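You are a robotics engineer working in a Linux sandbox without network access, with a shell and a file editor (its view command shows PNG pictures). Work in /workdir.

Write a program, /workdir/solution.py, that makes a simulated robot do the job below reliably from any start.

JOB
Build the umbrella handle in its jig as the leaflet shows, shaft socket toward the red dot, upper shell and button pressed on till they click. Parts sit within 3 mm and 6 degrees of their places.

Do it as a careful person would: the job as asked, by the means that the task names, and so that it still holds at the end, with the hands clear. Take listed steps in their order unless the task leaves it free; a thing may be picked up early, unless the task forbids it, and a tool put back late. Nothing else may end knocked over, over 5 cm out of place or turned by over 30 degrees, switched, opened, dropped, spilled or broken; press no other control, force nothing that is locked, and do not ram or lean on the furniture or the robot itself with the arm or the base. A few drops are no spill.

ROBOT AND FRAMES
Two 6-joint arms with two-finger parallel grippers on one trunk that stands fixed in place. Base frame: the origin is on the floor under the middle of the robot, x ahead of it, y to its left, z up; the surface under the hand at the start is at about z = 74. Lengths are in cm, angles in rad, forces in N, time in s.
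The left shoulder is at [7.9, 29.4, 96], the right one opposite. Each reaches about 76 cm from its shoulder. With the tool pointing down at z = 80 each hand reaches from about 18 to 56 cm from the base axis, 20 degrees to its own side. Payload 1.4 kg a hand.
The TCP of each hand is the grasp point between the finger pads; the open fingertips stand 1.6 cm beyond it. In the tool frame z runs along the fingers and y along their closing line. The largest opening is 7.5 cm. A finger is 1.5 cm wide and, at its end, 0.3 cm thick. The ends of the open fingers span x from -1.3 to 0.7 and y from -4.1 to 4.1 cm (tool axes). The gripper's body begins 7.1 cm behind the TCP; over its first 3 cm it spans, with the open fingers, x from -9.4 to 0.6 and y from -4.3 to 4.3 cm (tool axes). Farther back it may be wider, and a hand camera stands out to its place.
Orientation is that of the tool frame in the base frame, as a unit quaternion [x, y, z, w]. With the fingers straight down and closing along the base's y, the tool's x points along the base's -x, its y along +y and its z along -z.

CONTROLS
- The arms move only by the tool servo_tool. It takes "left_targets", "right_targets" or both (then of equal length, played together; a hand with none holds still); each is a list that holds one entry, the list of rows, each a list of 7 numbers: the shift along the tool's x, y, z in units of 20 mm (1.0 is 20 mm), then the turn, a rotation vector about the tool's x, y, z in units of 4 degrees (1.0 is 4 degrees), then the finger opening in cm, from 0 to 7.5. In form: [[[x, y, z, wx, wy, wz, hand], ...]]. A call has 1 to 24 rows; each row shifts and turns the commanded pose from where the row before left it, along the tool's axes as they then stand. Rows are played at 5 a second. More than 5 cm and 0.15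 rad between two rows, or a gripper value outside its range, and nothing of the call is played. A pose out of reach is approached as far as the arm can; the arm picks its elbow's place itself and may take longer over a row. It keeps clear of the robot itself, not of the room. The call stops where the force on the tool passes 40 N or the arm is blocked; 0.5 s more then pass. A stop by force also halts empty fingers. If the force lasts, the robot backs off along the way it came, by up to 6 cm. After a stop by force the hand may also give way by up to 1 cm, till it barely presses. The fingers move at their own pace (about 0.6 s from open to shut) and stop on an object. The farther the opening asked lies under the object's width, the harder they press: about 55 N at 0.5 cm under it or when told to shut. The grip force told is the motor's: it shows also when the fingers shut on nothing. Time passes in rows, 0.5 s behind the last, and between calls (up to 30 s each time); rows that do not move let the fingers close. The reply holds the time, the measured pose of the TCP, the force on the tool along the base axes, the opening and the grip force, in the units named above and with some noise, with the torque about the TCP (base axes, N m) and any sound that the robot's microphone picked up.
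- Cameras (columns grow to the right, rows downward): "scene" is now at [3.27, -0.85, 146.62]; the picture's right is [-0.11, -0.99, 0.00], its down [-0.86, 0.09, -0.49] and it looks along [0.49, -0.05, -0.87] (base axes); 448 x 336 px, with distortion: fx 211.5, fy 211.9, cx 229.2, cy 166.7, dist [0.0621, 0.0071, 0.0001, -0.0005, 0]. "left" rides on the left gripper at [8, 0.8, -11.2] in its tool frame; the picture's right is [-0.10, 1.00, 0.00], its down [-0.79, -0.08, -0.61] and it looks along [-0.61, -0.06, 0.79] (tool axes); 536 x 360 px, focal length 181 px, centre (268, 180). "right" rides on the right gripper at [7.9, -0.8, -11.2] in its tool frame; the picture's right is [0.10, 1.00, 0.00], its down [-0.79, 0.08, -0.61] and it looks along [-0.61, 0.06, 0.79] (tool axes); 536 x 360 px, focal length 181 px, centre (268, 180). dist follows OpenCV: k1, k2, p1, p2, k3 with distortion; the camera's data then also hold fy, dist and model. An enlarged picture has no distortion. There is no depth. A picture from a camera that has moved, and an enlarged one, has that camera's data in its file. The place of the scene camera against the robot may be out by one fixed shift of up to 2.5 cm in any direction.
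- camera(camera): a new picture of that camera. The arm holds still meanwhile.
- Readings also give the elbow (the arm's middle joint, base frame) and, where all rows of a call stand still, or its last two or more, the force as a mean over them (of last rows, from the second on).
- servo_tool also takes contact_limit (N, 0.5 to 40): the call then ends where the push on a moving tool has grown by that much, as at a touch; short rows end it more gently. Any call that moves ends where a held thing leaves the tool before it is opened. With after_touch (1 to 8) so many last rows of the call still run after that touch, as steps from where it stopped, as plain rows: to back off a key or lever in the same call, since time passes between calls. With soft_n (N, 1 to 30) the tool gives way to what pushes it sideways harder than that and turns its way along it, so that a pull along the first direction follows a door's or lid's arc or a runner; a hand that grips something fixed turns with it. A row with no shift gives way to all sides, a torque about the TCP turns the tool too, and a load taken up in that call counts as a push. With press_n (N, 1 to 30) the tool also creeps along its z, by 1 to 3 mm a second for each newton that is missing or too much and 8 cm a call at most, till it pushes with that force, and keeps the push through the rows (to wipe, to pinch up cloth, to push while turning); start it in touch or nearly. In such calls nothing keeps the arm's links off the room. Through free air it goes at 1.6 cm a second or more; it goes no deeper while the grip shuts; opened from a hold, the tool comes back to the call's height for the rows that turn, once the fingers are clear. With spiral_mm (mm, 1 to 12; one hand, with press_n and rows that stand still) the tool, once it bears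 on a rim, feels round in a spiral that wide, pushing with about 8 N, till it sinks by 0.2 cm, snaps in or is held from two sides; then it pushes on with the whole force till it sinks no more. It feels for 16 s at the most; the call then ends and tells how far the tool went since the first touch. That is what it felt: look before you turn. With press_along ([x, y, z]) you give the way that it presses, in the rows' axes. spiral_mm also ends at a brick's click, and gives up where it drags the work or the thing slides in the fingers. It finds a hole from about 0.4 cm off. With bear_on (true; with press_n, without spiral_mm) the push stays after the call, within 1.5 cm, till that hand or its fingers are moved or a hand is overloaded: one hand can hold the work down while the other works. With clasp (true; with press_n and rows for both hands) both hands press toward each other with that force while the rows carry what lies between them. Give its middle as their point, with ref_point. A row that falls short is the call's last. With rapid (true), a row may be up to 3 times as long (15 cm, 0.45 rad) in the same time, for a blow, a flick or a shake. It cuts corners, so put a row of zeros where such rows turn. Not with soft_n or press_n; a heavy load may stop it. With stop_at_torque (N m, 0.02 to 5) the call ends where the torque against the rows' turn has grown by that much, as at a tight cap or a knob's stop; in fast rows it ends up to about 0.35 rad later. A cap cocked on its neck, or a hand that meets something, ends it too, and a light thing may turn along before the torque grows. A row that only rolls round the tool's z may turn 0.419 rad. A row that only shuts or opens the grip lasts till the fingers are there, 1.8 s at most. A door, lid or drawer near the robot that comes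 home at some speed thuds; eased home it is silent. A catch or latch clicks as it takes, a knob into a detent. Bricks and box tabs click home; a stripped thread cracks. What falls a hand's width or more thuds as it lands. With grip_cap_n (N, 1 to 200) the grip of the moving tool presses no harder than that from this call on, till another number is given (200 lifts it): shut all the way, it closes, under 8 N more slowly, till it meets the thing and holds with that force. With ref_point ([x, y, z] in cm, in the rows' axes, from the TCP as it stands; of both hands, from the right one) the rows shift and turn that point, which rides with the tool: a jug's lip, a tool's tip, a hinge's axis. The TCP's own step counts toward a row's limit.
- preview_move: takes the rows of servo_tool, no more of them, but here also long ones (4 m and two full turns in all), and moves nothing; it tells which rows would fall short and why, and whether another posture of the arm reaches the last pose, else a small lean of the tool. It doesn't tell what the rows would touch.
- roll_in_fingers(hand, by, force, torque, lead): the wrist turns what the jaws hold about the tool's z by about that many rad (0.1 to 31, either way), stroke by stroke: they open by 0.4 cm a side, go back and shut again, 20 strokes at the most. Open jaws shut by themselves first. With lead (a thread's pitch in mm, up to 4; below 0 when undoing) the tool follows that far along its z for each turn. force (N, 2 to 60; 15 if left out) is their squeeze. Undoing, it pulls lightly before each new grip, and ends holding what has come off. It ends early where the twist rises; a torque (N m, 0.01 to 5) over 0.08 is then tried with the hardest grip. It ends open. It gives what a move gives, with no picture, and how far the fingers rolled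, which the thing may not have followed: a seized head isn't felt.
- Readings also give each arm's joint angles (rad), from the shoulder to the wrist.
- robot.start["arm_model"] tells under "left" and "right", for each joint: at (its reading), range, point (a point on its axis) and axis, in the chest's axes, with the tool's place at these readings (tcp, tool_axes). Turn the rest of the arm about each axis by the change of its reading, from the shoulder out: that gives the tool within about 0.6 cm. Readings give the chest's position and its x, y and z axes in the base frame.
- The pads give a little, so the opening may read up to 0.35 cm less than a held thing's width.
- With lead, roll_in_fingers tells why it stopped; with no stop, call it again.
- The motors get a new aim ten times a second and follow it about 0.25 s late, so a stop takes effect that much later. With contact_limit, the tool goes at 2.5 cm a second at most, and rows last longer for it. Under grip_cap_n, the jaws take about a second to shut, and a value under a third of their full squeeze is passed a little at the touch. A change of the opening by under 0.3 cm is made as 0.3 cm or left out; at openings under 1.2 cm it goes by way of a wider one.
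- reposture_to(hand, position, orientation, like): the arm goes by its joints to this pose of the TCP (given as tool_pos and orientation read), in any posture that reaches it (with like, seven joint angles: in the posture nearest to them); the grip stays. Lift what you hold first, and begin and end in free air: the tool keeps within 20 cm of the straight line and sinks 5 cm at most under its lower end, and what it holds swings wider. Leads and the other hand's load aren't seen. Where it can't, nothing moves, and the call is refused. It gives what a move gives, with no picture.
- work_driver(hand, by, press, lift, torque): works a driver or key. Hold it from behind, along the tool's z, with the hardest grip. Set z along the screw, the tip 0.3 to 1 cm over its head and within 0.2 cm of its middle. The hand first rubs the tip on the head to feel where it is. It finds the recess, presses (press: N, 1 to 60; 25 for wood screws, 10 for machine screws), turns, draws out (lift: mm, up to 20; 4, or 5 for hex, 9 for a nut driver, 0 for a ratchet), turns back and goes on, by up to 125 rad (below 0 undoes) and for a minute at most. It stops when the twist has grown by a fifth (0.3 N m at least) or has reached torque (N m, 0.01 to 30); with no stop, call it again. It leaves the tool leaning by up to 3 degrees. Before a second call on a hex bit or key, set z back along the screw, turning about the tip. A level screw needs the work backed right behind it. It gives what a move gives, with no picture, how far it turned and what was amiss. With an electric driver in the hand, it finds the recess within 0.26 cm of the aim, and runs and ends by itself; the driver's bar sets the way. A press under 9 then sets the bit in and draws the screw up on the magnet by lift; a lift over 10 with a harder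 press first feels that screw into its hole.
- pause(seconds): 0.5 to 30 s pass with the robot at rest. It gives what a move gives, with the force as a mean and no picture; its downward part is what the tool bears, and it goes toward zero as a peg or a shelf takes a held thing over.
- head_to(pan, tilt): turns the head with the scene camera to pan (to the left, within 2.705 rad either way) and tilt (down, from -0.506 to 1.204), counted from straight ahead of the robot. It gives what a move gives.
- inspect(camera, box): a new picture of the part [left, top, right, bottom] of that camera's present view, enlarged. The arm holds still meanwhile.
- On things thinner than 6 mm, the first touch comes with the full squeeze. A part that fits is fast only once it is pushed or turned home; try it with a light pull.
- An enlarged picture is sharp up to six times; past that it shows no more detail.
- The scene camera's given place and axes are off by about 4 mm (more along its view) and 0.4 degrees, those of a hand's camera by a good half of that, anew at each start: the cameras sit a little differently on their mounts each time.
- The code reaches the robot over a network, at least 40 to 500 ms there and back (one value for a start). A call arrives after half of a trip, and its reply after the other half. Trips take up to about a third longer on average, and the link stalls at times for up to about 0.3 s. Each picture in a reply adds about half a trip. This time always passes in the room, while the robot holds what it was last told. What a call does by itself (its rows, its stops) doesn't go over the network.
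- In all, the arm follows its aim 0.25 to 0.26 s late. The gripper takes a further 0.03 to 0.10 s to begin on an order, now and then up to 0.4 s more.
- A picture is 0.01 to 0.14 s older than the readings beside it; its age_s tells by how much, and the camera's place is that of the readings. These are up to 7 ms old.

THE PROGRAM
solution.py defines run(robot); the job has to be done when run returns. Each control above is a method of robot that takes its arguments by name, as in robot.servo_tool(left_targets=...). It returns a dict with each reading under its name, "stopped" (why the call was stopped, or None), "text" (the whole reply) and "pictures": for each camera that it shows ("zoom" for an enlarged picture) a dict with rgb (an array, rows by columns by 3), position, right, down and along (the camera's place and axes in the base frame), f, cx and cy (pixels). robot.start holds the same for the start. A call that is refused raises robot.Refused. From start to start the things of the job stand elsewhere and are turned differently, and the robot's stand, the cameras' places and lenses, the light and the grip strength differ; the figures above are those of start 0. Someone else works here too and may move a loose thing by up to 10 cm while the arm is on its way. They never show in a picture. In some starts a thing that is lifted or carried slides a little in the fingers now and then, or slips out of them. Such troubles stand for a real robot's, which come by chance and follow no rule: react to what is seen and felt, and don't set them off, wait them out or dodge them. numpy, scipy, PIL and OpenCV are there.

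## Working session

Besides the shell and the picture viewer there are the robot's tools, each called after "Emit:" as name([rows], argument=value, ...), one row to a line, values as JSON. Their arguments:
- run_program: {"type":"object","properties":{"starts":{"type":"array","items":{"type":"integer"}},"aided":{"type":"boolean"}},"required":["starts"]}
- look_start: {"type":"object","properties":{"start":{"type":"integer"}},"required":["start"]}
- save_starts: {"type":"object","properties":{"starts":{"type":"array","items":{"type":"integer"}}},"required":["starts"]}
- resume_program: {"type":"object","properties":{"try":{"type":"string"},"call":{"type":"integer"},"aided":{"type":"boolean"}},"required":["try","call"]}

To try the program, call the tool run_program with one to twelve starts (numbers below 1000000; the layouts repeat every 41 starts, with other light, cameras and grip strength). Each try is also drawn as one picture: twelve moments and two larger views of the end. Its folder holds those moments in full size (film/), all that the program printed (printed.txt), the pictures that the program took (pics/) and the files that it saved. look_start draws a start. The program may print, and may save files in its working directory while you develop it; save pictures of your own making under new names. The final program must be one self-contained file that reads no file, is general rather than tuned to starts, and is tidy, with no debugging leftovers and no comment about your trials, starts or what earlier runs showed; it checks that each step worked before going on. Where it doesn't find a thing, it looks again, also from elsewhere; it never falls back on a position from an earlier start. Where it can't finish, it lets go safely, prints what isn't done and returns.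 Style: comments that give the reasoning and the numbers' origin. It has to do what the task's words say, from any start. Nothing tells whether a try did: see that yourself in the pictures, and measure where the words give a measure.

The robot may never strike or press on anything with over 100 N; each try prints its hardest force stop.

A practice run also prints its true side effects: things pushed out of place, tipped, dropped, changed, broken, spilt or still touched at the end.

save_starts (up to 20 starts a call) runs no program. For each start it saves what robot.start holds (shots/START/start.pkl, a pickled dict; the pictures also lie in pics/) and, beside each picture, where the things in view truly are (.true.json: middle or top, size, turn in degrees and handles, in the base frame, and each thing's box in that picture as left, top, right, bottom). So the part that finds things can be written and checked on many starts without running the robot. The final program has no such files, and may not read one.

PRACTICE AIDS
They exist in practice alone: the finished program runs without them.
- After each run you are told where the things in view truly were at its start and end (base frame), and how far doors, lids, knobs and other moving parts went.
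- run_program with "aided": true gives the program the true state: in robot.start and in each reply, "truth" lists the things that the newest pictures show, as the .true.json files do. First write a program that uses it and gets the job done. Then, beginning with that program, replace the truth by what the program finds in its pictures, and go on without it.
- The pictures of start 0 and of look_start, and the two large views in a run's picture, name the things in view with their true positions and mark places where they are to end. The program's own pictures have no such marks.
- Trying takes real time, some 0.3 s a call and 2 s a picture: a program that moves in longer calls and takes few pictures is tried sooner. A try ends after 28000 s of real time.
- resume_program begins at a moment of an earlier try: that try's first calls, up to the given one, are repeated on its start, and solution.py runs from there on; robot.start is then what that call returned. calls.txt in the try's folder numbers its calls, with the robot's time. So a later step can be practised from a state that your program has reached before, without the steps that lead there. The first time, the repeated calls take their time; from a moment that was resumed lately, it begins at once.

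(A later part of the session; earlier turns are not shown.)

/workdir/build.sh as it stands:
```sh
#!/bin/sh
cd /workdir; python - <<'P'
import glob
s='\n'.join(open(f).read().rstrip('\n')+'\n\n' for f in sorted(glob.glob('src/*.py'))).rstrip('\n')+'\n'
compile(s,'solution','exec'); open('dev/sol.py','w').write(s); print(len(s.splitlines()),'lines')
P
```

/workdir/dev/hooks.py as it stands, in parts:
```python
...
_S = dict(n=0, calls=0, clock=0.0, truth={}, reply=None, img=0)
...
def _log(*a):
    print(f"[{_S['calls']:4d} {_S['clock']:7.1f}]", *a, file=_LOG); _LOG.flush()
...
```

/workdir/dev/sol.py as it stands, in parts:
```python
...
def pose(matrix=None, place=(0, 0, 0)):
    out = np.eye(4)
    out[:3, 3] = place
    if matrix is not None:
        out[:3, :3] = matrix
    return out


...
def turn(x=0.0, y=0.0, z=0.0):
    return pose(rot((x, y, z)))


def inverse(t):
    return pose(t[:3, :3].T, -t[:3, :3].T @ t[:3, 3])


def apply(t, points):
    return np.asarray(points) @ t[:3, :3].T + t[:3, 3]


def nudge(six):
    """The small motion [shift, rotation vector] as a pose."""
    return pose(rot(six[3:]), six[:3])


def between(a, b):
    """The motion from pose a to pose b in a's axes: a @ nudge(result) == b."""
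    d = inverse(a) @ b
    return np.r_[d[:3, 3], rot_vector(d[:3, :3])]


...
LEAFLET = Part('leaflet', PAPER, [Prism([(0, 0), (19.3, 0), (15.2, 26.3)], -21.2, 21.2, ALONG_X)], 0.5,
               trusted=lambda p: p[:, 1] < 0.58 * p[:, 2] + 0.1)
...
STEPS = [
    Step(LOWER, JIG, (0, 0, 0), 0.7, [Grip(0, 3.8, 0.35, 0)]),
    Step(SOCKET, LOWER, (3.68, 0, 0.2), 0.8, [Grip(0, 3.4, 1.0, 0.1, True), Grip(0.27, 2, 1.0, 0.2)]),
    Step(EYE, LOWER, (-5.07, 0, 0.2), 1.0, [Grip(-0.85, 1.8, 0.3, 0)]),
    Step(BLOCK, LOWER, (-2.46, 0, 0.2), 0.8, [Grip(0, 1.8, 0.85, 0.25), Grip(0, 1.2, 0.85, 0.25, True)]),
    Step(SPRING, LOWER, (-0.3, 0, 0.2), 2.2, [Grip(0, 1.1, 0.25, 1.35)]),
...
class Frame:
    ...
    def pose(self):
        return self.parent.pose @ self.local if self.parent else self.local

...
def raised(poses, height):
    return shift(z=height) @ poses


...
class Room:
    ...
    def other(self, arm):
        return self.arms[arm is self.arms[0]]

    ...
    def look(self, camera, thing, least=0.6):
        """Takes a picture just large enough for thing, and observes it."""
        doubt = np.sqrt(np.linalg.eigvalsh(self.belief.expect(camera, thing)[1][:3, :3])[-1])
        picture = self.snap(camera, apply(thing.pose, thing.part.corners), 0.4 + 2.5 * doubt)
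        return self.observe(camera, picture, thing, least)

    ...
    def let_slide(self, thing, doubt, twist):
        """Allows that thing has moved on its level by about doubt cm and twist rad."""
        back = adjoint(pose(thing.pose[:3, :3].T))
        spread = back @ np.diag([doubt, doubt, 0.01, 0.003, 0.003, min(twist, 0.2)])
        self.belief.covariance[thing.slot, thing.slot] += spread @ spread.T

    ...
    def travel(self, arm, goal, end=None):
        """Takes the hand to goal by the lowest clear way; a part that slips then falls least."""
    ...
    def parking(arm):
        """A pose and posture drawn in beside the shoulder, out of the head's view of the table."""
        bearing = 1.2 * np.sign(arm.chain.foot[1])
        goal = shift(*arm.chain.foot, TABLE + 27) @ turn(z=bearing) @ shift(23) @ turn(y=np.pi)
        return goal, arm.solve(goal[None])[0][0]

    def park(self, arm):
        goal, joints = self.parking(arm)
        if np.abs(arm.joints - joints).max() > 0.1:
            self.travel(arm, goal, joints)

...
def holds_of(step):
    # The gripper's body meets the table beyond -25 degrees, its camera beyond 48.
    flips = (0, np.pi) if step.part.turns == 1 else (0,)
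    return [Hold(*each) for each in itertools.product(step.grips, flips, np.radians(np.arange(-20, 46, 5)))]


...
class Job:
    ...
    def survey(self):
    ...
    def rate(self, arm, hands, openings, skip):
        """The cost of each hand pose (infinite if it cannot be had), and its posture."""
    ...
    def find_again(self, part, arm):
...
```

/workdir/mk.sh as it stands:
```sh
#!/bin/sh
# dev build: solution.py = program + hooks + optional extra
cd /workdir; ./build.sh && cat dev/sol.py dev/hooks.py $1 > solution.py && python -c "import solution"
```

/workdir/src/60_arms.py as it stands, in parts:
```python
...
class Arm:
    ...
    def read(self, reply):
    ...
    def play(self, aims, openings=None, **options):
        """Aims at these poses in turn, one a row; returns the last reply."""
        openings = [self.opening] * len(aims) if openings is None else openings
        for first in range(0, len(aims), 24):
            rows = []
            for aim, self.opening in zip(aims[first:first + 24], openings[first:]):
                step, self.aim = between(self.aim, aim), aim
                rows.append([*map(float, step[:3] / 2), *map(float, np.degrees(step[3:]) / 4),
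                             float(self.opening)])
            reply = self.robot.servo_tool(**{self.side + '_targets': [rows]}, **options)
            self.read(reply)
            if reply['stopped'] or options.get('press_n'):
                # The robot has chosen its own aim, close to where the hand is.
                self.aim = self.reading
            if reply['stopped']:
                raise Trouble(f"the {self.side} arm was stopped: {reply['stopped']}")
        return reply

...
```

Emit:
run_program(starts=[6,38], aided=true)

```text
start 6: the program ran to its end; ended at 113 s after 48 calls; force stops 0; side effects: none; picture: runs/017_start6/film.png
truly, at the start (base frame, cm): blue lower shell middle [48.2, 19.2, 75.2], turned -168.0 degrees; cream shaft socket middle [29.7, 23.6, 75.0], turned 55.0 degrees; white catch middle [21.6, -11.8, 74.5], turned 51.0 degrees; yellow lock block middle [34.0, 13.2, 74.8], turned -83.0 degrees; black strap eye middle [42.5, -8.7, 74.5], turned -35.0 degrees; blue upper shell middle [34.7, 4.6, 75.0], turned -76.0 degrees; red button middle [29.4, -5.2, 74.6], turned -159.0 degrees; blue parts box middle [28.0, -31.0, 76.0], turned -86.0 degrees; yellow parts box middle [38.0, -31.0, 76.0], turned -93.0 degrees; green parts box middle [48.0, -31.0, 76.0], turned -88.0 degrees; leaflet middle [65.6, 0.2, 87.3], turned -90.0 degrees
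truly, at the end (base frame, cm): blue lower shell middle [48.2, 19.2, 75.2], turned -168.0 degrees; cream shaft socket middle [29.7, 23.6, 75.0], turned 55.0 degrees; steel spring middle [43.9, -14.6, 74.4], turned -161.0 degrees; white catch middle [21.6, -11.8, 74.5], turned 51.0 degrees; yellow lock block middle [34.0, 13.2, 74.8], turned -83.0 degrees; black strap eye middle [42.5, -8.7, 74.5], turned -35.0 degrees; blue upper shell middle [34.7, 4.6, 75.0], turned -76.0 degrees; red button middle [29.4, -5.2, 74.6], turned -159.0 degrees; leaflet middle [65.6, 0.2, 87.3], turned -90.0 degrees; green parts box middle [48.0, -31.0, 76.0], turned -88.0 degrees; yellow parts box middle [38.0, -31.0, 76.0], turned -93.0 degrees; blue parts box middle [28.0, -31.0, 76.0], turned -86.0 degrees
truly, parts that move: small brown carton left bottom flap turns from 90 (shut) to 0 (open) degrees: 0 at the start, 0 to 0 on the way, 0 at the end; small brown carton left wall turns from 90 (shut) to 0 (open) degrees: 2 at the start, 2 to 2 on the way, 2 at the end; small brown carton front bottom flap turns from 90 (shut) to 0 (open) degrees: 0 at the start, 0 to 0 on the way, 0 at the end; small brown carton left top flap turns from 90 (shut) to 0 (open) degrees: 0 at the start, 0 to 0 on the way, 0 at the end; small brown carton back bottom flap turns from 90 (shut) to 0 (open) degrees: 0 at the start, 0 to 0 on the way, 0 at the end; small brown carton back wall turns from 90 (shut) to 0 (open) degrees: 178 at the start, 178 to 178 on the way, 178 at the end; small brown carton front top flap turns from 90 (shut) to 0 (open) degrees: 0 at the start, 0 to 0 on the way, 0 at the end
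EXC Refused('row 9 steps farther than a row can; nothing moved')
calls 47 clock 113 real 127 cpu 23

start 38: the program ran to its end; ended at 67 s after 33 calls; force stops 0; side effects: none; picture: runs/017_start38/film.png
truly, at the start (base frame, cm): blue lower shell middle [51.2, -13.5, 75.2], turned 137.0 degrees; cream shaft socket middle [31.4, -43.5, 75.0], turned 24.0 degrees; steel spring middle [30.7, -12.2, 74.4], turned 123.0 degrees; white catch middle [37.9, -33.4, 74.5], turned 62.0 degrees; yellow lock block middle [59.3, -50.1, 74.8], turned -62.0 degrees; black strap eye middle [38.5, -26.5, 74.5], turned 2.0 degrees; blue upper shell middle [39.5, -45.7, 75.0], turned -96.0 degrees; red button middle [32.5, -32.4, 74.6], turned -173.0 degrees; blue parts box middle [33.0, -66.0, 76.0], turned -86.0 degrees; yellow parts box middle [43.0, -66.0, 76.0], turned -93.0 degrees; green parts box middle [53.0, -66.0, 76.0], turned -88.0 degrees; leaflet middle [72.4, -28.5, 87.3], turned -90.0 degrees
truly, at the end (base frame, cm): blue lower shell middle [51.2, -13.5, 75.2], turned 137.0 degrees; cream shaft socket middle [31.4, -43.5, 75.0], turned 24.0 degrees; steel spring middle [30.7, -12.2, 74.4], turned 123.0 degrees; white catch middle [37.9, -33.4, 74.5], turned 62.0 degrees; yellow lock block middle [59.3, -50.1, 74.8], turned -62.0 degrees; black strap eye middle [38.5, -26.5, 74.5], turned 2.0 degrees; blue upper shell middle [39.5, -45.7, 75.0], turned -96.0 degrees; red button middle [32.5, -32.4, 74.6], turned -173.0 degrees; leaflet middle [72.4, -28.5, 87.3], turned -90.0 degrees; blue parts box middle [33.0, -66.0, 76.0], turned -86.0 degrees; yellow parts box middle [43.0, -66.0, 76.0], turned -93.0 degrees
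EXC Refused('row 7 steps farther than a row can; nothing moved')
calls 32 clock 66 real 87 cpu 20
```

```bash
cd /workdir; rm -f .gitignore; mkdir -p bak; cp -r src bak/src_1; python - <<'E'
p='src/60_arms.py'; s=open(p).read()
s=s.replace('''        openings = [self.opening] * len(aims) if openings is None else openings
        for first in range(0, len(aims), 24):
            rows = []
            for aim, self.opening in zip(aims[first:first + 24], openings[first:]):
                step, self.aim = between(self.aim, aim), aim
                rows.append([*map(float, step[:3] / 2), *map(float, np.degrees(step[3:]) / 4),
                             float(self.opening)])
            reply = self.robot.servo_tool(**{self.side + '_targets': [rows]}, **options)
''','''        rows = []
        for aim, self.opening in zip(aims, openings or [self.opening] * len(aims)):
            whole = between(self.aim, aim)
            # A row may shift by 5 cm and turn by 0.15 rad at the most.
            for left in range(int(max(np.linalg.norm(whole[:3]) / 4.5, np.linalg.norm(whole[3:]) / 0.14)), -1, -1):
                step = between(self.aim, aim) / (left + 1)
                self.aim = self.aim @ nudge(step)
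                rows.append(np.r_[step[:3] / 2, np.degrees(step[3:]) / 4, self.opening].tolist())
        for first in range(0, len(rows), 24):
            reply = self.robot.servo_tool(**{self.side + '_targets': [rows[first:first + 24]]}, **options)
''')
open(p,'w').write(s)
E
./mk.sh
```

```text
1641 lines
```

Emit:
run_program(starts=[6,38], aided=true)

```text
start 6: the program ran to its end; ended at 311 s after 158 calls; force stops 0; side effects: uh eye is still touched; picture: runs/018_start6/film.png
truly, at the start (base frame, cm): blue lower shell middle [48.2, 19.2, 75.2], turned -168.0 degrees; cream shaft socket middle [29.7, 23.6, 75.0], turned 55.0 degrees; white catch middle [21.6, -11.8, 74.5], turned 51.0 degrees; yellow lock block middle [34.0, 13.2, 74.8], turned -83.0 degrees; black strap eye middle [42.5, -8.7, 74.5], turned -35.0 degrees; blue upper shell middle [34.7, 4.6, 75.0], turned -76.0 degrees; red button middle [29.4, -5.2, 74.6], turned -159.0 degrees; blue parts box middle [28.0, -31.0, 76.0], turned -86.0 degrees; yellow parts box middle [38.0, -31.0, 76.0], turned -93.0 degrees; green parts box middle [48.0, -31.0, 76.0], turned -88.0 degrees; leaflet middle [65.6, 0.2, 87.3], turned -90.0 degrees
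truly, at the end (base frame, cm): blue lower shell middle [44.0, 6.5, 76.2], turned -91.0 degrees; cream shaft socket middle [43.9, 2.7, 76.4], turned -91.0 degrees; white catch middle [21.6, -11.8, 74.5], turned 51.0 degrees; yellow lock block middle [34.0, 13.2, 74.8], turned -83.0 degrees; black strap eye middle [44.1, 11.8, 76.7], turned -89.0 degrees; blue upper shell middle [34.7, 4.6, 75.0], turned -76.0 degrees; red button middle [29.4, -5.2, 74.6], turned -159.0 degrees; leaflet middle [65.6, 0.2, 87.3], turned -90.0 degrees; small brown carton left bottom flap middle [29.0, -51.5, 74.9], turned to 0.0 degrees (shut 90.0, open 0.0); small brown carton front bottom flap middle [28.6, -55.0, 74.2], turned to 0.0 degrees (shut 90.0, open 0.0); small brown carton back bottom flap middle [28.6, -72.0, 75.2], turned to 0.0 degrees (shut 90.0, open 0.0); small brown carton left wall middle [38.0, -51.5, 74.9], turned to 2.0 degrees (shut 90.0, open 0.0); blue parts box middle [28.0, -31.0, 76.0], turned -86.0 degrees; small brown carton middle [38.0, -55.0, 74.2], turned -90.0 degrees; small brown carton back wall middle [38.0, -72.0, 75.2], turned to 178.0 degrees (shut 90.0, open 0.0); yellow parts box middle [38.0, -31.0, 76.0], turned -93.0 degrees
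truly, parts that move: small brown carton left bottom flap turns from 90 (shut) to 0 (open) degrees: 0 at the start, 0 to 0 on the way, 0 at the end; small brown carton left wall turns from 90 (shut) to 0 (open) degrees: 2 at the start, 2 to 2 on the way, 2 at the end; small brown carton front bottom flap turns from 90 (shut) to 0 (open) degrees: 0 at the start, 0 to 0 on the way, 0 at the end; small brown carton left top flap turns from 90 (shut) to 0 (open) degrees: 0 at the start, 0 to 0 on the way, 0 at the end; small brown carton back bottom flap turns from 90 (shut) to 0 (open) degrees: 0 at the start, 0 to 0 on the way, 0 at the end; small brown carton back wall turns from 90 (shut) to 0 (open) degrees: 178 at the start, 178 to 178 on the way, 178 at the end; small brown carton front top flap turns from 90 (shut) to 0 (open) degrees: 0 at the start, 0 to 0 on the way, 0 at the end
EXC Trouble('the strap eye does not go in')
calls 158 clock 311 real 412 cpu 37

start 38: the program ran to its end; ended at 166 s after 67 calls; force stops 0; side effects: none; picture: runs/018_start38/film.png
truly, at the start (base frame, cm): blue lower shell middle [51.2, -13.5, 75.2], turned 137.0 degrees; cream shaft socket middle [31.4, -43.5, 75.0], turned 24.0 degrees; steel spring middle [30.7, -12.2, 74.4], turned 123.0 degrees; white catch middle [37.9, -33.4, 74.5], turned 62.0 degrees; yellow lock block middle [59.3, -50.1, 74.8], turned -62.0 degrees; black strap eye middle [38.5, -26.5, 74.5], turned 2.0 degrees; blue upper shell middle [39.5, -45.7, 75.0], turned -96.0 degrees; red button middle [32.5, -32.4, 74.6], turned -173.0 degrees; blue parts box middle [33.0, -66.0, 76.0], turned -86.0 degrees; yellow parts box middle [43.0, -66.0, 76.0], turned -93.0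 degrees; green parts box middle [53.0, -66.0, 76.0], turned -88.0 degrees; leaflet middle [72.4, -28.5, 87.3], turned -90.0 degrees
truly, at the end (base frame, cm): blue lower shell middle [47.3, -18.0, 75.7], turned 179.0 degrees; cream shaft socket middle [31.4, -43.5, 75.0], turned 24.0 degrees; steel spring middle [30.7, -12.2, 74.4], turned 123.0 degrees; white catch middle [37.9, -33.4, 74.5], turned 62.0 degrees; yellow lock block middle [59.3, -50.1, 74.8], turned -62.0 degrees; black strap eye middle [38.5, -26.5, 74.5], turned 2.0 degrees; blue upper shell middle [39.5, -45.7, 75.0], turned -96.0 degrees; red button middle [32.5, -32.4, 74.6], turned -173.0 degrees; leaflet middle [72.4, -28.5, 87.3], turned -90.0 degrees
EXC Trouble('the right arm was stopped: stopped in row 24 (right hand): the held thing left the tool; the commanded pose is now the measured one')
calls 67 clock 166 real 196 cpu 25
```

```bash
cd /workdir; sed -n '/>> place lower/,$p' runs/018_start6/log.txt | grep -v ">> plan\|CHECK\|>> install" | sed 's/dq \[[^]]*\] //' | cut -c1-170 | head -120; echo; sed -n '/>> install lower/,$p' runs/018_start38/log.txt | cut -c1-200 | head -24
```

```text
[  71   167.8] >> place lower shell left
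[  71   167.8] >> travel left [44.6  6.4 79.5]
[  74   177.8] #013 left  jig          ok  sup 0.64 col 0.78 share 0.52 chi   1.1 d 17 off [-0.124  0.055  0.062] [ 0.1  0.1 -0.1] 
[  75   177.8] #014 left  lower shell  ok  sup 0.83 col 0.78 share 0.93 chi   0.1 d 15 off [-0.001 -0.004  0.013] [-0.  -0.1 -0. ] 
[  76   177.8] #015 left  jig          ok  sup 0.73 col 0.52 share 0.28 chi   1.0 d 17 off [ 0.008  0.013 -0.005] [ 0.  -0.  -0.1] 
[  76   177.8] #016 left  lower shell  ok  sup 0.85 col 0.80 share 0.93 chi   0.0 d 15 off [ 0.002 -0.     0.005] [-0. -0. -0.] 
[  76   177.8]    watch True rel [-0.061 -0.274  2.493] [-0.7 -0.2 -0.1]
[  77   181.4]  gl l [44.58  6.33 78.15] r-a [-0.03 -0.06  0.34] F [0.6, -0.23, 0.36] gap 3.75 rel [ 0.066 -0.023  1.344] [ 0.1 -0.3  0.1]
[  78   181.4] #017 left  jig          ok  sup 0.96 col 0.69 share 0.26 chi   1.0 d 16 off [-0.004 -0.007 -0.051] [-0.1  0.   0. ] 
[  78   181.4] #018 left  lower shell  ok  sup 0.85 col 0.80 share 0.93 chi   0.0 d 15 off [ 0.002 -0.     0.003] [ 0. -0. -0.] 
[  78   181.4]    watch True rel [ 0.071 -0.018  1.398] [ 0.2 -0.4  0.1]
[  78   181.4] >> insert lower shell left
[  79   183.1]  gl l [44.58  6.4  77.93] r-a [-0.05 -0.04  0.28] F [-0.36, 0.24, 0.41] gap 3.75 rel [-0.004 -0.02   1.136] [ 0.1 -0.3  0.1]
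[  80   184.3]  gl l [44.58  6.4  77.73] r-a [-0.06 -0.04  0.28] F [0.1, 0.3, 0.34] gap 3.75 rel [-0.007 -0.023  0.934] [-0.  -0.2  0. ]
[  81   185.5]  gl l [44.64  6.39 77.58] r-a [-0.02 -0.05  0.33] F [0.11, 0.2, 0.47] gap 3.75 rel [0.006 0.038 0.784] [ 0.1 -0.3  0.1]
[  82   186.7]  gl l [44.67  6.37 77.43] r-a [ 0.03 -0.07  0.38] F [-0.16, 0.32, 0.56] gap 3.75 rel [0.028 0.07  0.635] [ 0.2 -0.4  0.1]
[  83   187.9]  gl l [44.65  6.35 77.33] r-a [ 0.06 -0.11  0.48] F [1.46, 1.02, 1.95] gap 3.75 rel [0.046 0.053 0.537] [ 0.2 -0.3  0.1]
[  84   189.2]  gl l [44.65  6.35 77.31] r-a [ 0.1  -0.15  0.66] F [0.5, 1.03, 2.85] gap 3.75 rel [0.046 0.053 0.517] [ 0.2 -0.3  0.1]
[  85   190.4]  gl l [44.62  6.47 76.85] r-a [ 0.09 -0.07  0.4 ] F [-0.69, 0.64, 1.24] gap 3.75 rel [-0.066  0.017  0.057] [ 0.3 -0.4  0.1]
[  86   190.4] #019 left  jig          ok  sup 0.91 col 0.70 share 0.26 chi   1.9 d 15 off [-0.068  0.047 -0.017] [-0.   0.   0.1] 
[  86   190.4] #020 left  lower shell  ok  sup 0.85 col 0.79 share 0.93 chi   0.0 d 15 off [0.002 0.    0.002] [ 0. -0. -0.] 
[  86   190.4]    watch True rel [ 0.004 -0.03   0.077] [ 0.3 -0.4  0. ]
[  88   194.9]  gl l [44.17  6.53 79.5 ] r-a [-0.35  0.1  -0.77] F [-0.29, 0.15, -1.08] gap 4.35 
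[  89   194.9] #021 left  jig          ok  sup 0.71 col 0.72 share 0.68 chi   0.5 d 17 off [ 0.005 -0.028  0.024] [-0.  -0.  -0.1] 
[  90   194.9] #022 left  jig          ok  sup 0.98 col 0.70 share 0.29 chi   1.0 d 17 off [0.009 0.008 0.005] [ 0. -0. -0.] 
[  90   194.9] #023 left  lower shell  ok  sup 0.90 col 0.92 share 0.97 chi   0.6 d 17 off [ 0.011 -0.052 -0.017] [-0.8 -0.3 -0.1] 
[  90   194.9]    watch True rel [ 0.011 -0.052 -0.017] [-0.8 -0.3 -0.1]
[  90   194.9] >> pick shaft socket left w2 pitch 15 [0. 0. 0.]
[  90   194.9] >> travel left [30.3 23.6 80.6]
[  94   204.5] #024 left  shaft socket ok  sup 0.86 col 0.86 share 1.00 chi   3.5 d 18 off [ 0.404 -0.085 -0.153] [-0.  0. -0.] 
[  95   206.8]  gl l [30.6  23.91 77.95] r-a [-0.02 -0.01 -0.06] F [-0.08, -0.26, 1.05] gap 3.36 
[  96   206.8] #025 left  shaft socket ok  sup 0.91 col 0.84 share 1.00 chi   0.2 d 16 off [-0.01   0.008 -0.021] [-0. -0.  0.] 
[  97   209.1]  gl l [30.62 23.92 76.52] r-a [ 0.02  0.   -0.13] F [-0.04, -0.15, 0.96] gap 3.36 
[  98   209.1] #026 left  shaft socket ok  sup 0.92 col 0.79 share 1.00 chi   0.2 d 15 off [-0.014  0.001 -0.008] [0. 0. 0.] 
[  99   209.1] #027 left  shaft socket ok  sup 0.89 col 0.78 share 1.00 chi   0.1 d 15 off [ 0.002 -0.001 -0.002] [ 0. -0.  0.] 
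[ 100   211.7]     servo_tool left {'grip_cap_n': 30}   [] pos [29.79, 23.89, 76.3] F [0.49, -0.29, 1.0] gap 1.89 28.5
[ 101   213.7]  gl l [30.21 24.03 78.04] r-a [-0.37  0.11 -0.43] F [0.02, -0.28, -1.24] gap 1.89 
[ 102   213.7] #028 left  shaft socket ok  sup 0.78 col 0.76 share 0.83 chi   0.1 d 15 off [ 0.001 -0.004 -0.009] [-0.1 -0.   0.3] 
[ 102   213.7] >> place shaft socket left
[ 102   213.7] >> travel left [44.6  2.8 80.6]
[ 106   230.0] #029 left  jig          ok  sup 0.95 col 0.92 share 0.50 chi   1.0 d 14 off [-0.104 -0.139 -0.05 ] [-0.2  0.2 -0.1] 
[ 107   230.0] #030 left  shaft socket ok  sup 0.79 col 0.64 share 0.83 chi   0.5 d 15 off [-0.028  0.003  0.023] [ 0.2  0.2 -0.2] 
[ 108   230.0] #031 left  lower shell  ok  sup 0.93 col 0.91 share 0.86 chi   0.3 d 14 off [ 0.012 -0.003 -0.005] [-0.1 -0.1  0. ] 
[ 108   230.0] #032 left  shaft socket ok  sup 0.99 col 0.68 share 0.83 chi   0.0 d 15 off [-0.  0. -0.] [0. 0. 0.] 
[ 108   230.0]    watch True rel [-0.136  0.082  2.667] [0.2 0.7 0.1]
[ 109   233.7]  gl l [44.7   2.92 78.87] r-a [0.07 0.07 0.02] F [0.89, -0.34, 0.42] gap 1.89 rel [-0.085  0.07   1.114] [ 0.4  0.4 -0. ]
[ 110   233.7] #033 left  lower shell  ok  sup 0.91 col 0.88 share 0.88 chi   0.2 d 13 off [ 0.003  0.006 -0.01 ] [-0.  -0.1 -0. ] 
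[ 110   233.7] #034 left  shaft socket ok  sup 0.97 col 0.55 share 0.83 chi   0.0 d 15 off [-0.002 -0.     0.001] [-0.  0. -0.] 
[ 110   233.7]    watch True rel [-0.088  0.065  1.118] [ 0.4  0.5 -0. ]
[ 110   233.7] >> insert shaft socket left
[ 111   235.4]  gl l [44.65  2.95 78.81] r-a [ 0.07  0.16 -0.04] F [1.17, -0.72, 0.16] gap 1.89 rel [-0.122  0.012  1.056] [ 0.3  0.6 -0. ]
[ 112   236.6]  gl l [44.54  2.83 78.8 ] r-a [-0.01  0.13 -0.05] F [-1.15, 1.49, 0.2] gap 1.89 rel [ 0.    -0.09   1.044] [ 0.3  0.6 -0. ]
[ 113   237.8]  gl l [44.58  2.87 78.69] r-a [-0.03  0.18 -0.16] F [-1.58, 1.5, -0.34] gap 1.89 rel [-0.046 -0.054  0.931] [0.2 0.7 0.1]
[ 114   239.1]  gl l [44.61  2.8  78.64] r-a [-0.03  0.14 -0.21] F [-2.37, 1.69, 0.34] gap 1.89 rel [ 0.027 -0.028  0.877] [ 0.1  0.6 -0. ]
[ 115   240.3]  gl l [44.58  2.84 78.52] r-a [-0.07  0.17 -0.12] F [-0.7, 0.75, 0.54] gap 1.89 rel [-0.018 -0.061  0.765] [0.1 0.7 0. ]
[ 116   241.5]  gl l [44.62  2.79 78.34] r-a [-0.07  0.13 -0.1 ] F [-1.07, 1.08, 0.58] gap 1.89 rel [ 0.031 -0.021  0.583] [0.1 0.7 0. ]
[ 117   242.7]  gl l [44.68  2.75 78.09] r-a [-0.02  0.07 -0.05] F [-0.93, 0.71, 0.47] gap 1.89 rel [0.072 0.044 0.333] [0.1 0.6 0. ]
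[ 118   243.9]  gl l [44.64  2.79 77.92] r-a [-0.03  0.06 -0.04] F [1.44, -0.79, 0.42] gap 1.89 rel [0.033 0.002 0.161] [0.  0.5 0. ]
[ 119   243.9] #035 left  lower shell  ok  sup 0.90 col 0.88 share 0.87 chi   1.0 d 12 off [-0.036  0.042  0.001] [ 0.  -0.1  0. ] 
[ 119   243.9] #036 left  shaft socket ok  sup 0.96 col 0.40 share 0.77 chi   0.0 d 15 off [ 0.001 -0.001 -0.001] [-0.  0. -0.] 
[ 119   243.9]    watch True rel [ 0.07  -0.043  0.155] [-0.   0.6 -0. ]
[ 121   248.4]  gl l [44.56  2.86 80.61] r-a [-0.07  0.08 -0.77] F [0.76, -0.3, -0.79] gap 2.49 
[ 122   248.4] #037 left  jig          ok  sup 0.97 col 0.93 share 0.52 chi   0.5 d 14 off [-0.039  0.027  0.018] [ 0.   0.1 -0. ] 
[ 123   248.4] #038 left  lower shell  ok  sup 0.93 col 0.94 share 0.86 chi   0.4 d 14 off [ 0.017 -0.004  0.003] [-0. -0. -0.] 
[ 123   248.4] #039 left  shaft socket ok  sup 0.99 col 0.53 share 0.91 chi   0.8 d 17 off [ 0.02  -0.054  0.083] [ 0.1  0.2 -0.3] 
[ 123   248.4]    watch True rel [ 0.02  -0.053  0.081] [ 0.1  0.2 -0.2]
[ 123   248.4] >> pick strap eye left w1.8 pitch 20 [0. 0. 0.]
[ 123   248.4] >> travel left [42.3 -8.  79.8]
[ 126   255.6] #040 left  strap eye    ok  sup 0.79 col 0.66 share 1.00 chi   1.1 d 18 off [-0.036 -0.002 -0.253] [-0.   0.3 -0.1] 
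[ 127   257.9]  gl l [42.35 -8.2  77.08] r-a [ 0.02 -0.11  0.13] F [0.05, 0.05, 0.78] gap 3.21 
[ 128   257.9] #041 left  strap eye    ok  sup 0.80 col 0.64 share 1.00 chi   0.5 d 16 off [ 0.029  0.05  -0.011] [-0.  0.  0.] 
[ 129   260.0]  gl l [42.33 -8.23 76.  ] r-a [-0.04 -0.12  0.09] F [-0.4, 0.66, 0.85] gap 3.21 
[ 130   260.0] #042 left  strap eye    ok  sup 0.78 col 0.61 share 1.00 chi   0.2 d 15 off [ 0.02   0.014 -0.001] [-0.  0.  0.] 
[ 131   261.6]  gl l [42.49 -8.12 75.89] r-a [ 0.07 -0.11  0.16] F [-0.06, -0.37, 0.35] gap 3.21 
[ 132   263.1]  gl l [42.32 -8.22 75.73] r-a [-0.01 -0.21  0.1 ] F [0.01, 0.03, 1.84] gap 3.18 
[ 133   263.1] #043 left  strap eye    ok  sup 0.77 col 0.61 share 1.00 chi   0.3 d 15 off [0.019 0.01  0.003] [-0. -0.  0.] 
[ 134   265.4]     servo_tool left {'grip_cap_n': 30}   [] pos [41.64, -7.55, 75.53] F [-1.12, 1.4, 0.59] gap 1.68 27.9
[ 135   267.6]  gl l [42.06 -8.1  76.99] r-a [-0.2   0.12 -0.72] F [0.86, -0.69, -0.92] gap 1.68 
[ 136   267.6] #044 left  strap eye    ok  sup 0.93 col 0.90 share 0.71 chi   2.7 d 15 off [ 0.041  0.006 -0.022] [-0.3  1.3  1.9] 
[ 136   267.6] >> place strap eye left
[ 136   267.6] >> travel left [44.7 12.9 80. ]
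[ 139   278.9] #045 left  jig          ok  sup 0.82 col 0.94 share 0.61 chi   1.4 d 21 off [-0.162  0.115  0.062] [ 0.1 -0.   0.1] 
[ 140   278.9] #046 left  strap eye    ok  sup 0.91 col 0.91 share 0.71 chi   0.0 d 15 off [ 0.001 -0.003 -0.008] [ 0.1 -0.   0.1] 
[ 141   278.9] #047 left  lower shell  ok  sup 0.75 col 0.57 share 0.35 chi   6.0 d 21 off [ 0.002 -0.016  0.071] [ 0.1  0.  -0.2] 
[ 141   278.9] #048 left  strap eye    ok  sup 0.94 col 0.90 share 0.71 chi   0.0 d 15 off [ 0.003 -0.    -0.002] [-0. -0. -0.] 
[ 141   278.9]    watch True rel [ 0.309 -0.238  2.798] [-0.3 -0.3  0.1]
[ 142   282.2]  gl l [44.61 12.71 78.38] r-a [-0.03 -0.23  0.06] F [0.59, 0.03, 0.64] gap 1.68 rel [ 0.24  -0.043  1.365] [ 0.  -0.3  0.1]
[ 143   282.2] #049 left  lower shell  ok  sup 0.82 col 0.42 share 0.25 chi   1.1 d 20 off [-0.026  0.059  0.022] [ 0.  -0.1  0.1] 
[ 143   282.2] #050 left  strap eye    ok  sup 0.96 col 0.91 share 0.71 chi   0.3 d 15 off [ 0.005 -0.001 -0.003] [-0.  -0.  -0.1] 
[ 143   282.2]    watch True rel [ 0.273 -0.098  1.347] [ 0.  -0.2 -0.1]
[ 143   282.2] >> insert strap eye left
[ 144   283.9]  gl l [44.6  12.92 78.32] r-a [-0.06 -0.19  0.02] F [0.55, -0.41, -0.07] gap 1.68 rel [ 0.036 -0.064  1.308] [ 0.  -0.2 -0.1]
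[ 145   285.1]  gl l [44.47 12.97 78.07] r-a [-0.22 -0.16 -0.03] F [-1.67, 0.05, 0.47] gap 1.68 rel [-0.025 -0.202  1.047] [-0.3 -0.1 -0. ]
[ 146   286.3]  gl l [44.57 13.01 77.92] r-a [-0.25 -0.09 -0.17] F [-3.1, 0.34, 0.28] gap 1.68 rel [-0.068 -0.098  0.907] [-0.3 -0.   0. ]
[ 147   287.5]  gl l [44.61 13.   77.85] r-a [-0.28 -0.05 -0.04] F [-1.72, 0.48, 1.25] gap 1.68 rel [-0.057 -0.061  0.836] [-0.4 -0.1  0. ]
[ 148   288.7]  gl l [44.65 12.95 77.84] r-a [-0.27 -0.06  0.14] F [-1.92, 0.85, 1.77] gap 1.68 rel [-0.006 -0.015  0.82 ] [-0.3 -0.1  0.1]
[ 149   289.9]  gl l [44.69 12.98 77.8 ] r-a [-0.23 -0.02  0.31] F [-1.36, 0.48, 2.53] gap 1.68 rel [-0.037  0.026  0.791] [-0.3 -0.1  0.1]
[ 150   291.1]  gl l [44.75 12.88 77.8 ] r-a [-0.15 -0.09  0.6 ] F [-1.16, 0.49, 3.82] gap 1.68 rel [0.068 0.088 0.784] [-0.2 -0.2  0.1]
[ 151   292.4]  gl l [44.77 12.89 77.77] r-a [-0.06 -0.12  0.87] F [-0.02, 0.63, 6.02] gap 1.68 rel [0.057 0.116 0.759] [-0.  -0.2  0.1]
[ 153   297.6] #051 left  lower shell  ok  sup 0.77 col 0.37 share 0.28 chi   0.4 d 20 off [ 0.031 -0.001  0.019] [-0.  -0.1 -0. ] 
[ 153   297.6] #052 left  strap eye    BAD sup 0.55 col 0.76 share 0.71 chi   0.0 d 15 off [-0.001  0.     0.001] [-0. -0.  0.] 
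[ 153   297.6]    watch False rel [0.094 0.107 0.567] [-0.1 -0.5  0. ]
[ 155   303.4] #053 left  lower shell  ok  sup 0.73 col 0.40 share 0.27 chi   0.5 d 20 off [0.017 0.009 0.002] [ 0. -0. -0.] 
[ 155   303.4] #054 left  strap eye    BAD sup 0.52 col 0.79 share 0.71 chi   0.0 d 15 off [-0.002 -0.     0.001] [-0.  0.  0.] 
[ 155   303.4]    watch False rel [0.078 0.094 0.526] [-0.2 -0.5  0. ]
[ 157   309.1] #055 left  lower shell  ok  sup 0.73 col 0.36 share 0.28 chi   0.5 d 20 off [0.022 0.    0.002] [-0. -0. -0.] 
[ 157   309.1] #056 left  strap eye    BAD sup 0.43 col 0.73 share 0.70 chi   0.0 d 15 off [ 0. -0.  0.] [-0. -0.  0.] 
[ 157   309.1]    watch False rel [0.083 0.082 0.475] [-0.1 -0.4 -0.1]
[ 158   310.9]  gl l [44.77 12.92 77.46] r-a [ 0.01 -0.23  0.89] F [-0.91, 0.38, 5.3] gap 1.68 rel [0.042 0.103 0.465] [-0.1 -0.4 -0.1]
[ 158   310.9] << TROUBLE in insert the strap eye does not go in
[ 158   310.9] << TROUBLE in place the strap eye does not go in
[ 158   310.9] << TROUBLE in install the strap eye does not go in
[ 158   310.9] Traceback (most recent call last):
  File "solution.py", line 1771, in run
    try: globals().get('_custom', _run)(_S['proxy'])
         ~~~~~~~~~~~~~~~~~~~~~~~~~~~~~~^^^^^^^^^^^^^
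  File "solution.py", line 1641, in run
    job.install(step)
    ~~~~~~~~~~~^^^^^^
  File "solution.py", line 1765, in _inst

[  52   133.9] >> install lower shell
[  52   133.9] >> plan lower shell
[  52   133.9] >> pick lower shell right w3.8 pitch 15 [0. 0. 0.]
[  52   133.9] >> travel right [ 51.3 -14.   80.1]
[  56   146.7] #008 right lower shell  ok  sup 0.86 col 0.82 share 1.00 chi   3.6 d 17 off [0.101 0.159 0.529] [-0.3  0.2 -0.3] 
[  57   148.9]  gl r [ 51.1  -14.09  78.93] r-a [0.06 0.   0.39] dq [-1 -3 -9 11 -4 -7] F [0.48, -0.07, 0.67] gap 5.2 
[  58   148.9] #009 right lower shell  ok  sup 0.85 col 0.79 share 1.00 chi   0.5 d 17 off [ 0.038 -0.021  0.027] [-0.1 -0.   0.1] 
[  59   151.6]  gl r [ 51.05 -14.14  76.69] r-a [ 0.03 -0.05  0.46] dq [-1 -7 -5 12  0 -4] F [0.39, -0.01, 0.7] gap 5.2 
[  60   151.6] #010 right lower shell  ok  sup 0.83 col 0.71 share 1.00 chi   0.4 d 15 off [-0.003  0.031  0.01 ] [ 0.  0. -0.] 
[  61   153.3]  gl r [ 51.05 -14.14  76.18] r-a [ 0.06 -0.08  0.44] dq [-2 -6 -6 12  0 -4] F [-0.72, -0.45, 1.01] gap 5.2 
[  62   154.7]  gl r [ 51.02 -14.05  76.09] r-a [ 0.06 -0.02  0.43] dq [-1 -6 -5 10 -2 -4] F [0.44, -0.27, 0.34] gap 5.2 
[  63   154.7] #011 right lower shell  ok  sup 0.80 col 0.67 share 1.00 chi   2.0 d 15 off [ 0.048 -0.04   0.006] [-0.   0.   0.1] 
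[  64   157.2]     servo_tool right {'grip_cap_n': 30}   [] pos [51.19, -13.22, 75.95] F [0.68, 0.24, 0.41] gap 3.74 26.4
[  65   159.4]  gl r [ 50.64 -14.36  77.34] r-a [-0.28 -0.19 -0.56] dq [-2  5 12 -8 -1  0] F [-0.03, 0.02, -1.16] gap 3.74 
[  66   159.4] #012 right lower shell  ok  sup 0.85 col 0.63 share 0.94 chi   1.2 d 15 off [-0.042 -0.006  0.045] [-0.   0.1 -0.1] 
[  66   159.4] >> place lower shell right
[  66   159.4] >> travel right [ 48.9 -29.6  79.5]
[  67   165.7]     servo_tool right {} STOP stopped in row 24 (right hand): the held thing left the tool; the commanded pose is now the measured one ['stopped in row 24 (right hand): the held thing le
[  67   165.7] << TROUBLE in travel the right arm was stopped: stopped in row 24 (right hand): the held thing left the tool; the commanded pose is now the measured one
[  67   165.7] << TROUBLE in place the right arm was stopped: stopped in row 24 (right hand): the held thing left the tool; the commanded pose is now the measured one
[  67   165.7] << TROUBLE in install the right arm was stopped: stopped in row 24 (right hand): the held thing left the tool; the commanded pose is now the measured one
[  67   165.7] Traceback (most recent call last):
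  File "solution.py", line 1771, in run
    try: globals().get('_custom', _run)(_S['proxy'])
```

```bash
cd /workdir/dev; python big.py 018_start6 39,50,52,56 2 1.45
```

```text
(no output)
```

View /workdir/tmp/a.png

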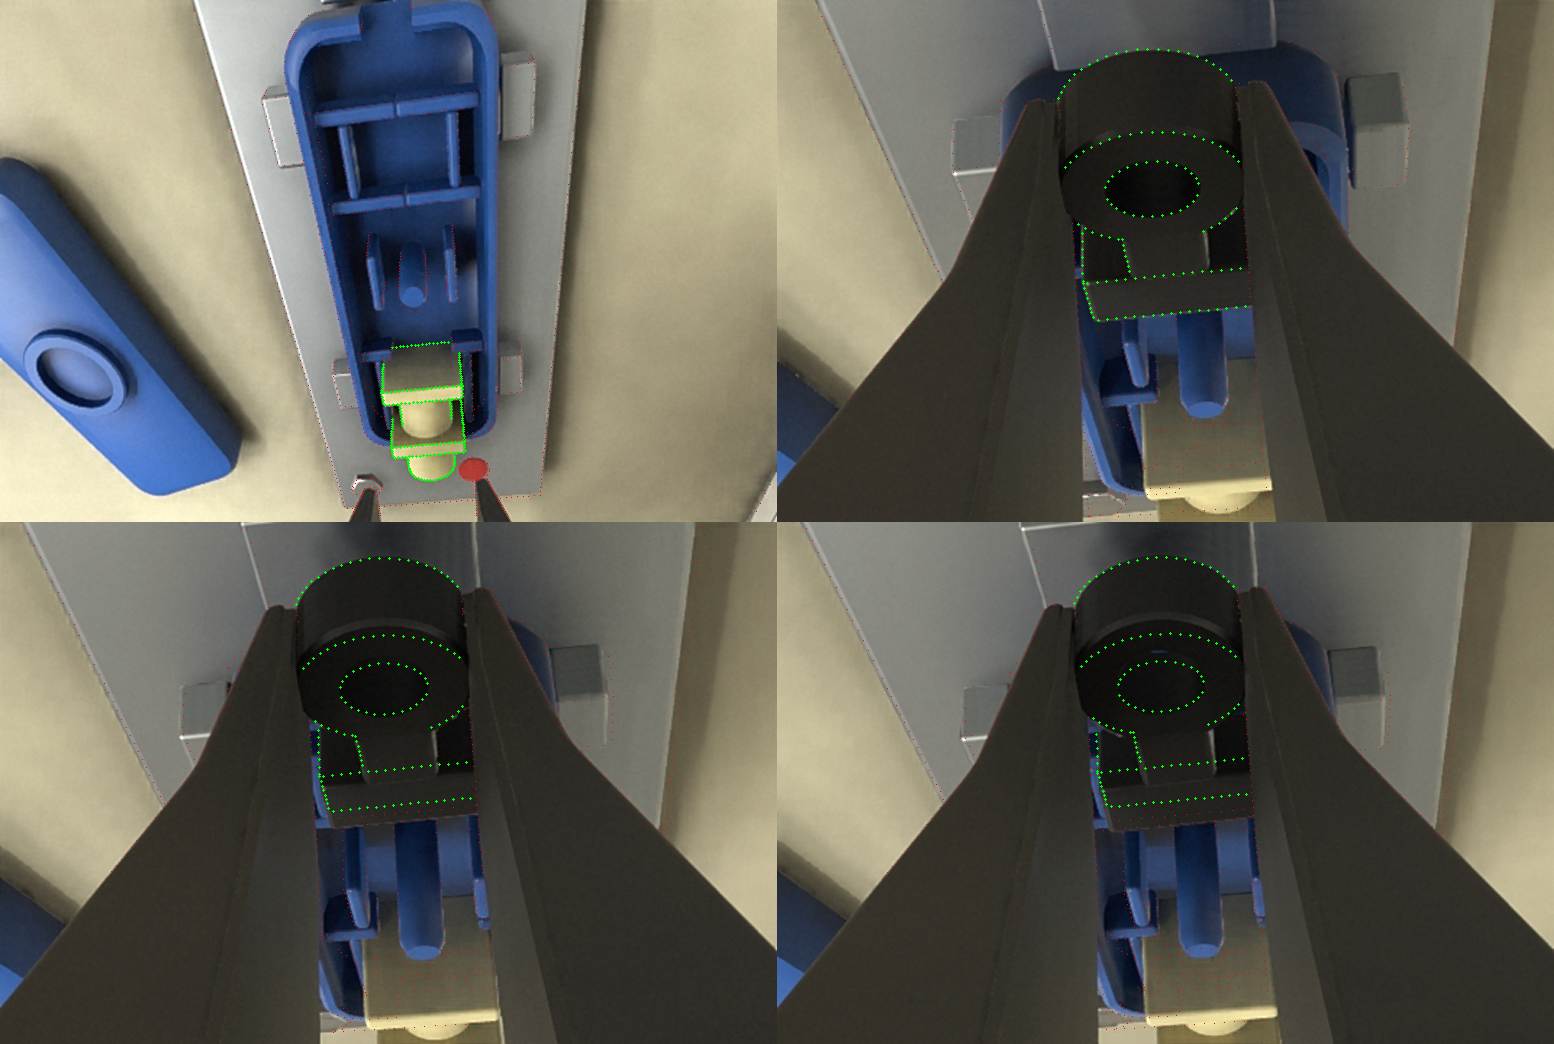

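```bash
cd /workdir; cat > dev/x2.py <<'E'
def _custom(robot):
    job=Job(robot); job.survey(); room=job.room; rng=np.random.default_rng(1); views=[]
    for step in STEPS:
        th=job.things[step.part]
        if not th.seen: continue
        holds=[h for h in holds_of(step)]
        used=[]
        for k in range(2):
            opts=[]
            for arm in job.arms:
                H=np.array([raised(th.pose@turn(z=y)@h.hand,3.0) for h in holds[::2] for y in np.arange(4)*np.pi/2])
                c,J=job.rate(arm,H,7.5,[])
                c=c+rng.random(len(c))*2+3*(np.abs(arm.joints-room.parking(arm)[1]).max()<0.2)
                for u in used: c=c+6*np.exp(-np.linalg.norm(H[:,:3,0]-u[:3,0],axis=1)**2/0.7)
                i=c.argmin(); opts.append((c[i],arm,H[i],J[i]))
            c,arm,H,J=min(opts,key=lambda o:o[0])
            if np.isinf(c): continue
            used.append(H)
            try:
                room.park(room.other(arm)); room.travel(arm,H,J)
                room.let_slide(th,0.2,0.05); first=_S['img']+1
                if not room.look(arm.camera,th): job.find_again(step.part,arm); views.append(('moved',step.part.name)); continue
                for o in job.things.values():
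                    if o is th or o.part is LEAFLET or not o.seen: continue
                    p=apply(inverse(arm.camera.pose),o.pose[:3,3])
                    if 5<p[2]<42 and abs(p[0]/p[2])<1.35 and abs(p[1]/p[2])<0.9 and np.linalg.norm(p)<45: room.look(arm.camera,o)
                views.append((first,_S['img']))
            except Trouble as e: _log('skip',e)
            _pk.dump(views,open('views.pkl','wb'))
E
./mk.sh dev/x2.py
```

```text
1641 lines
```

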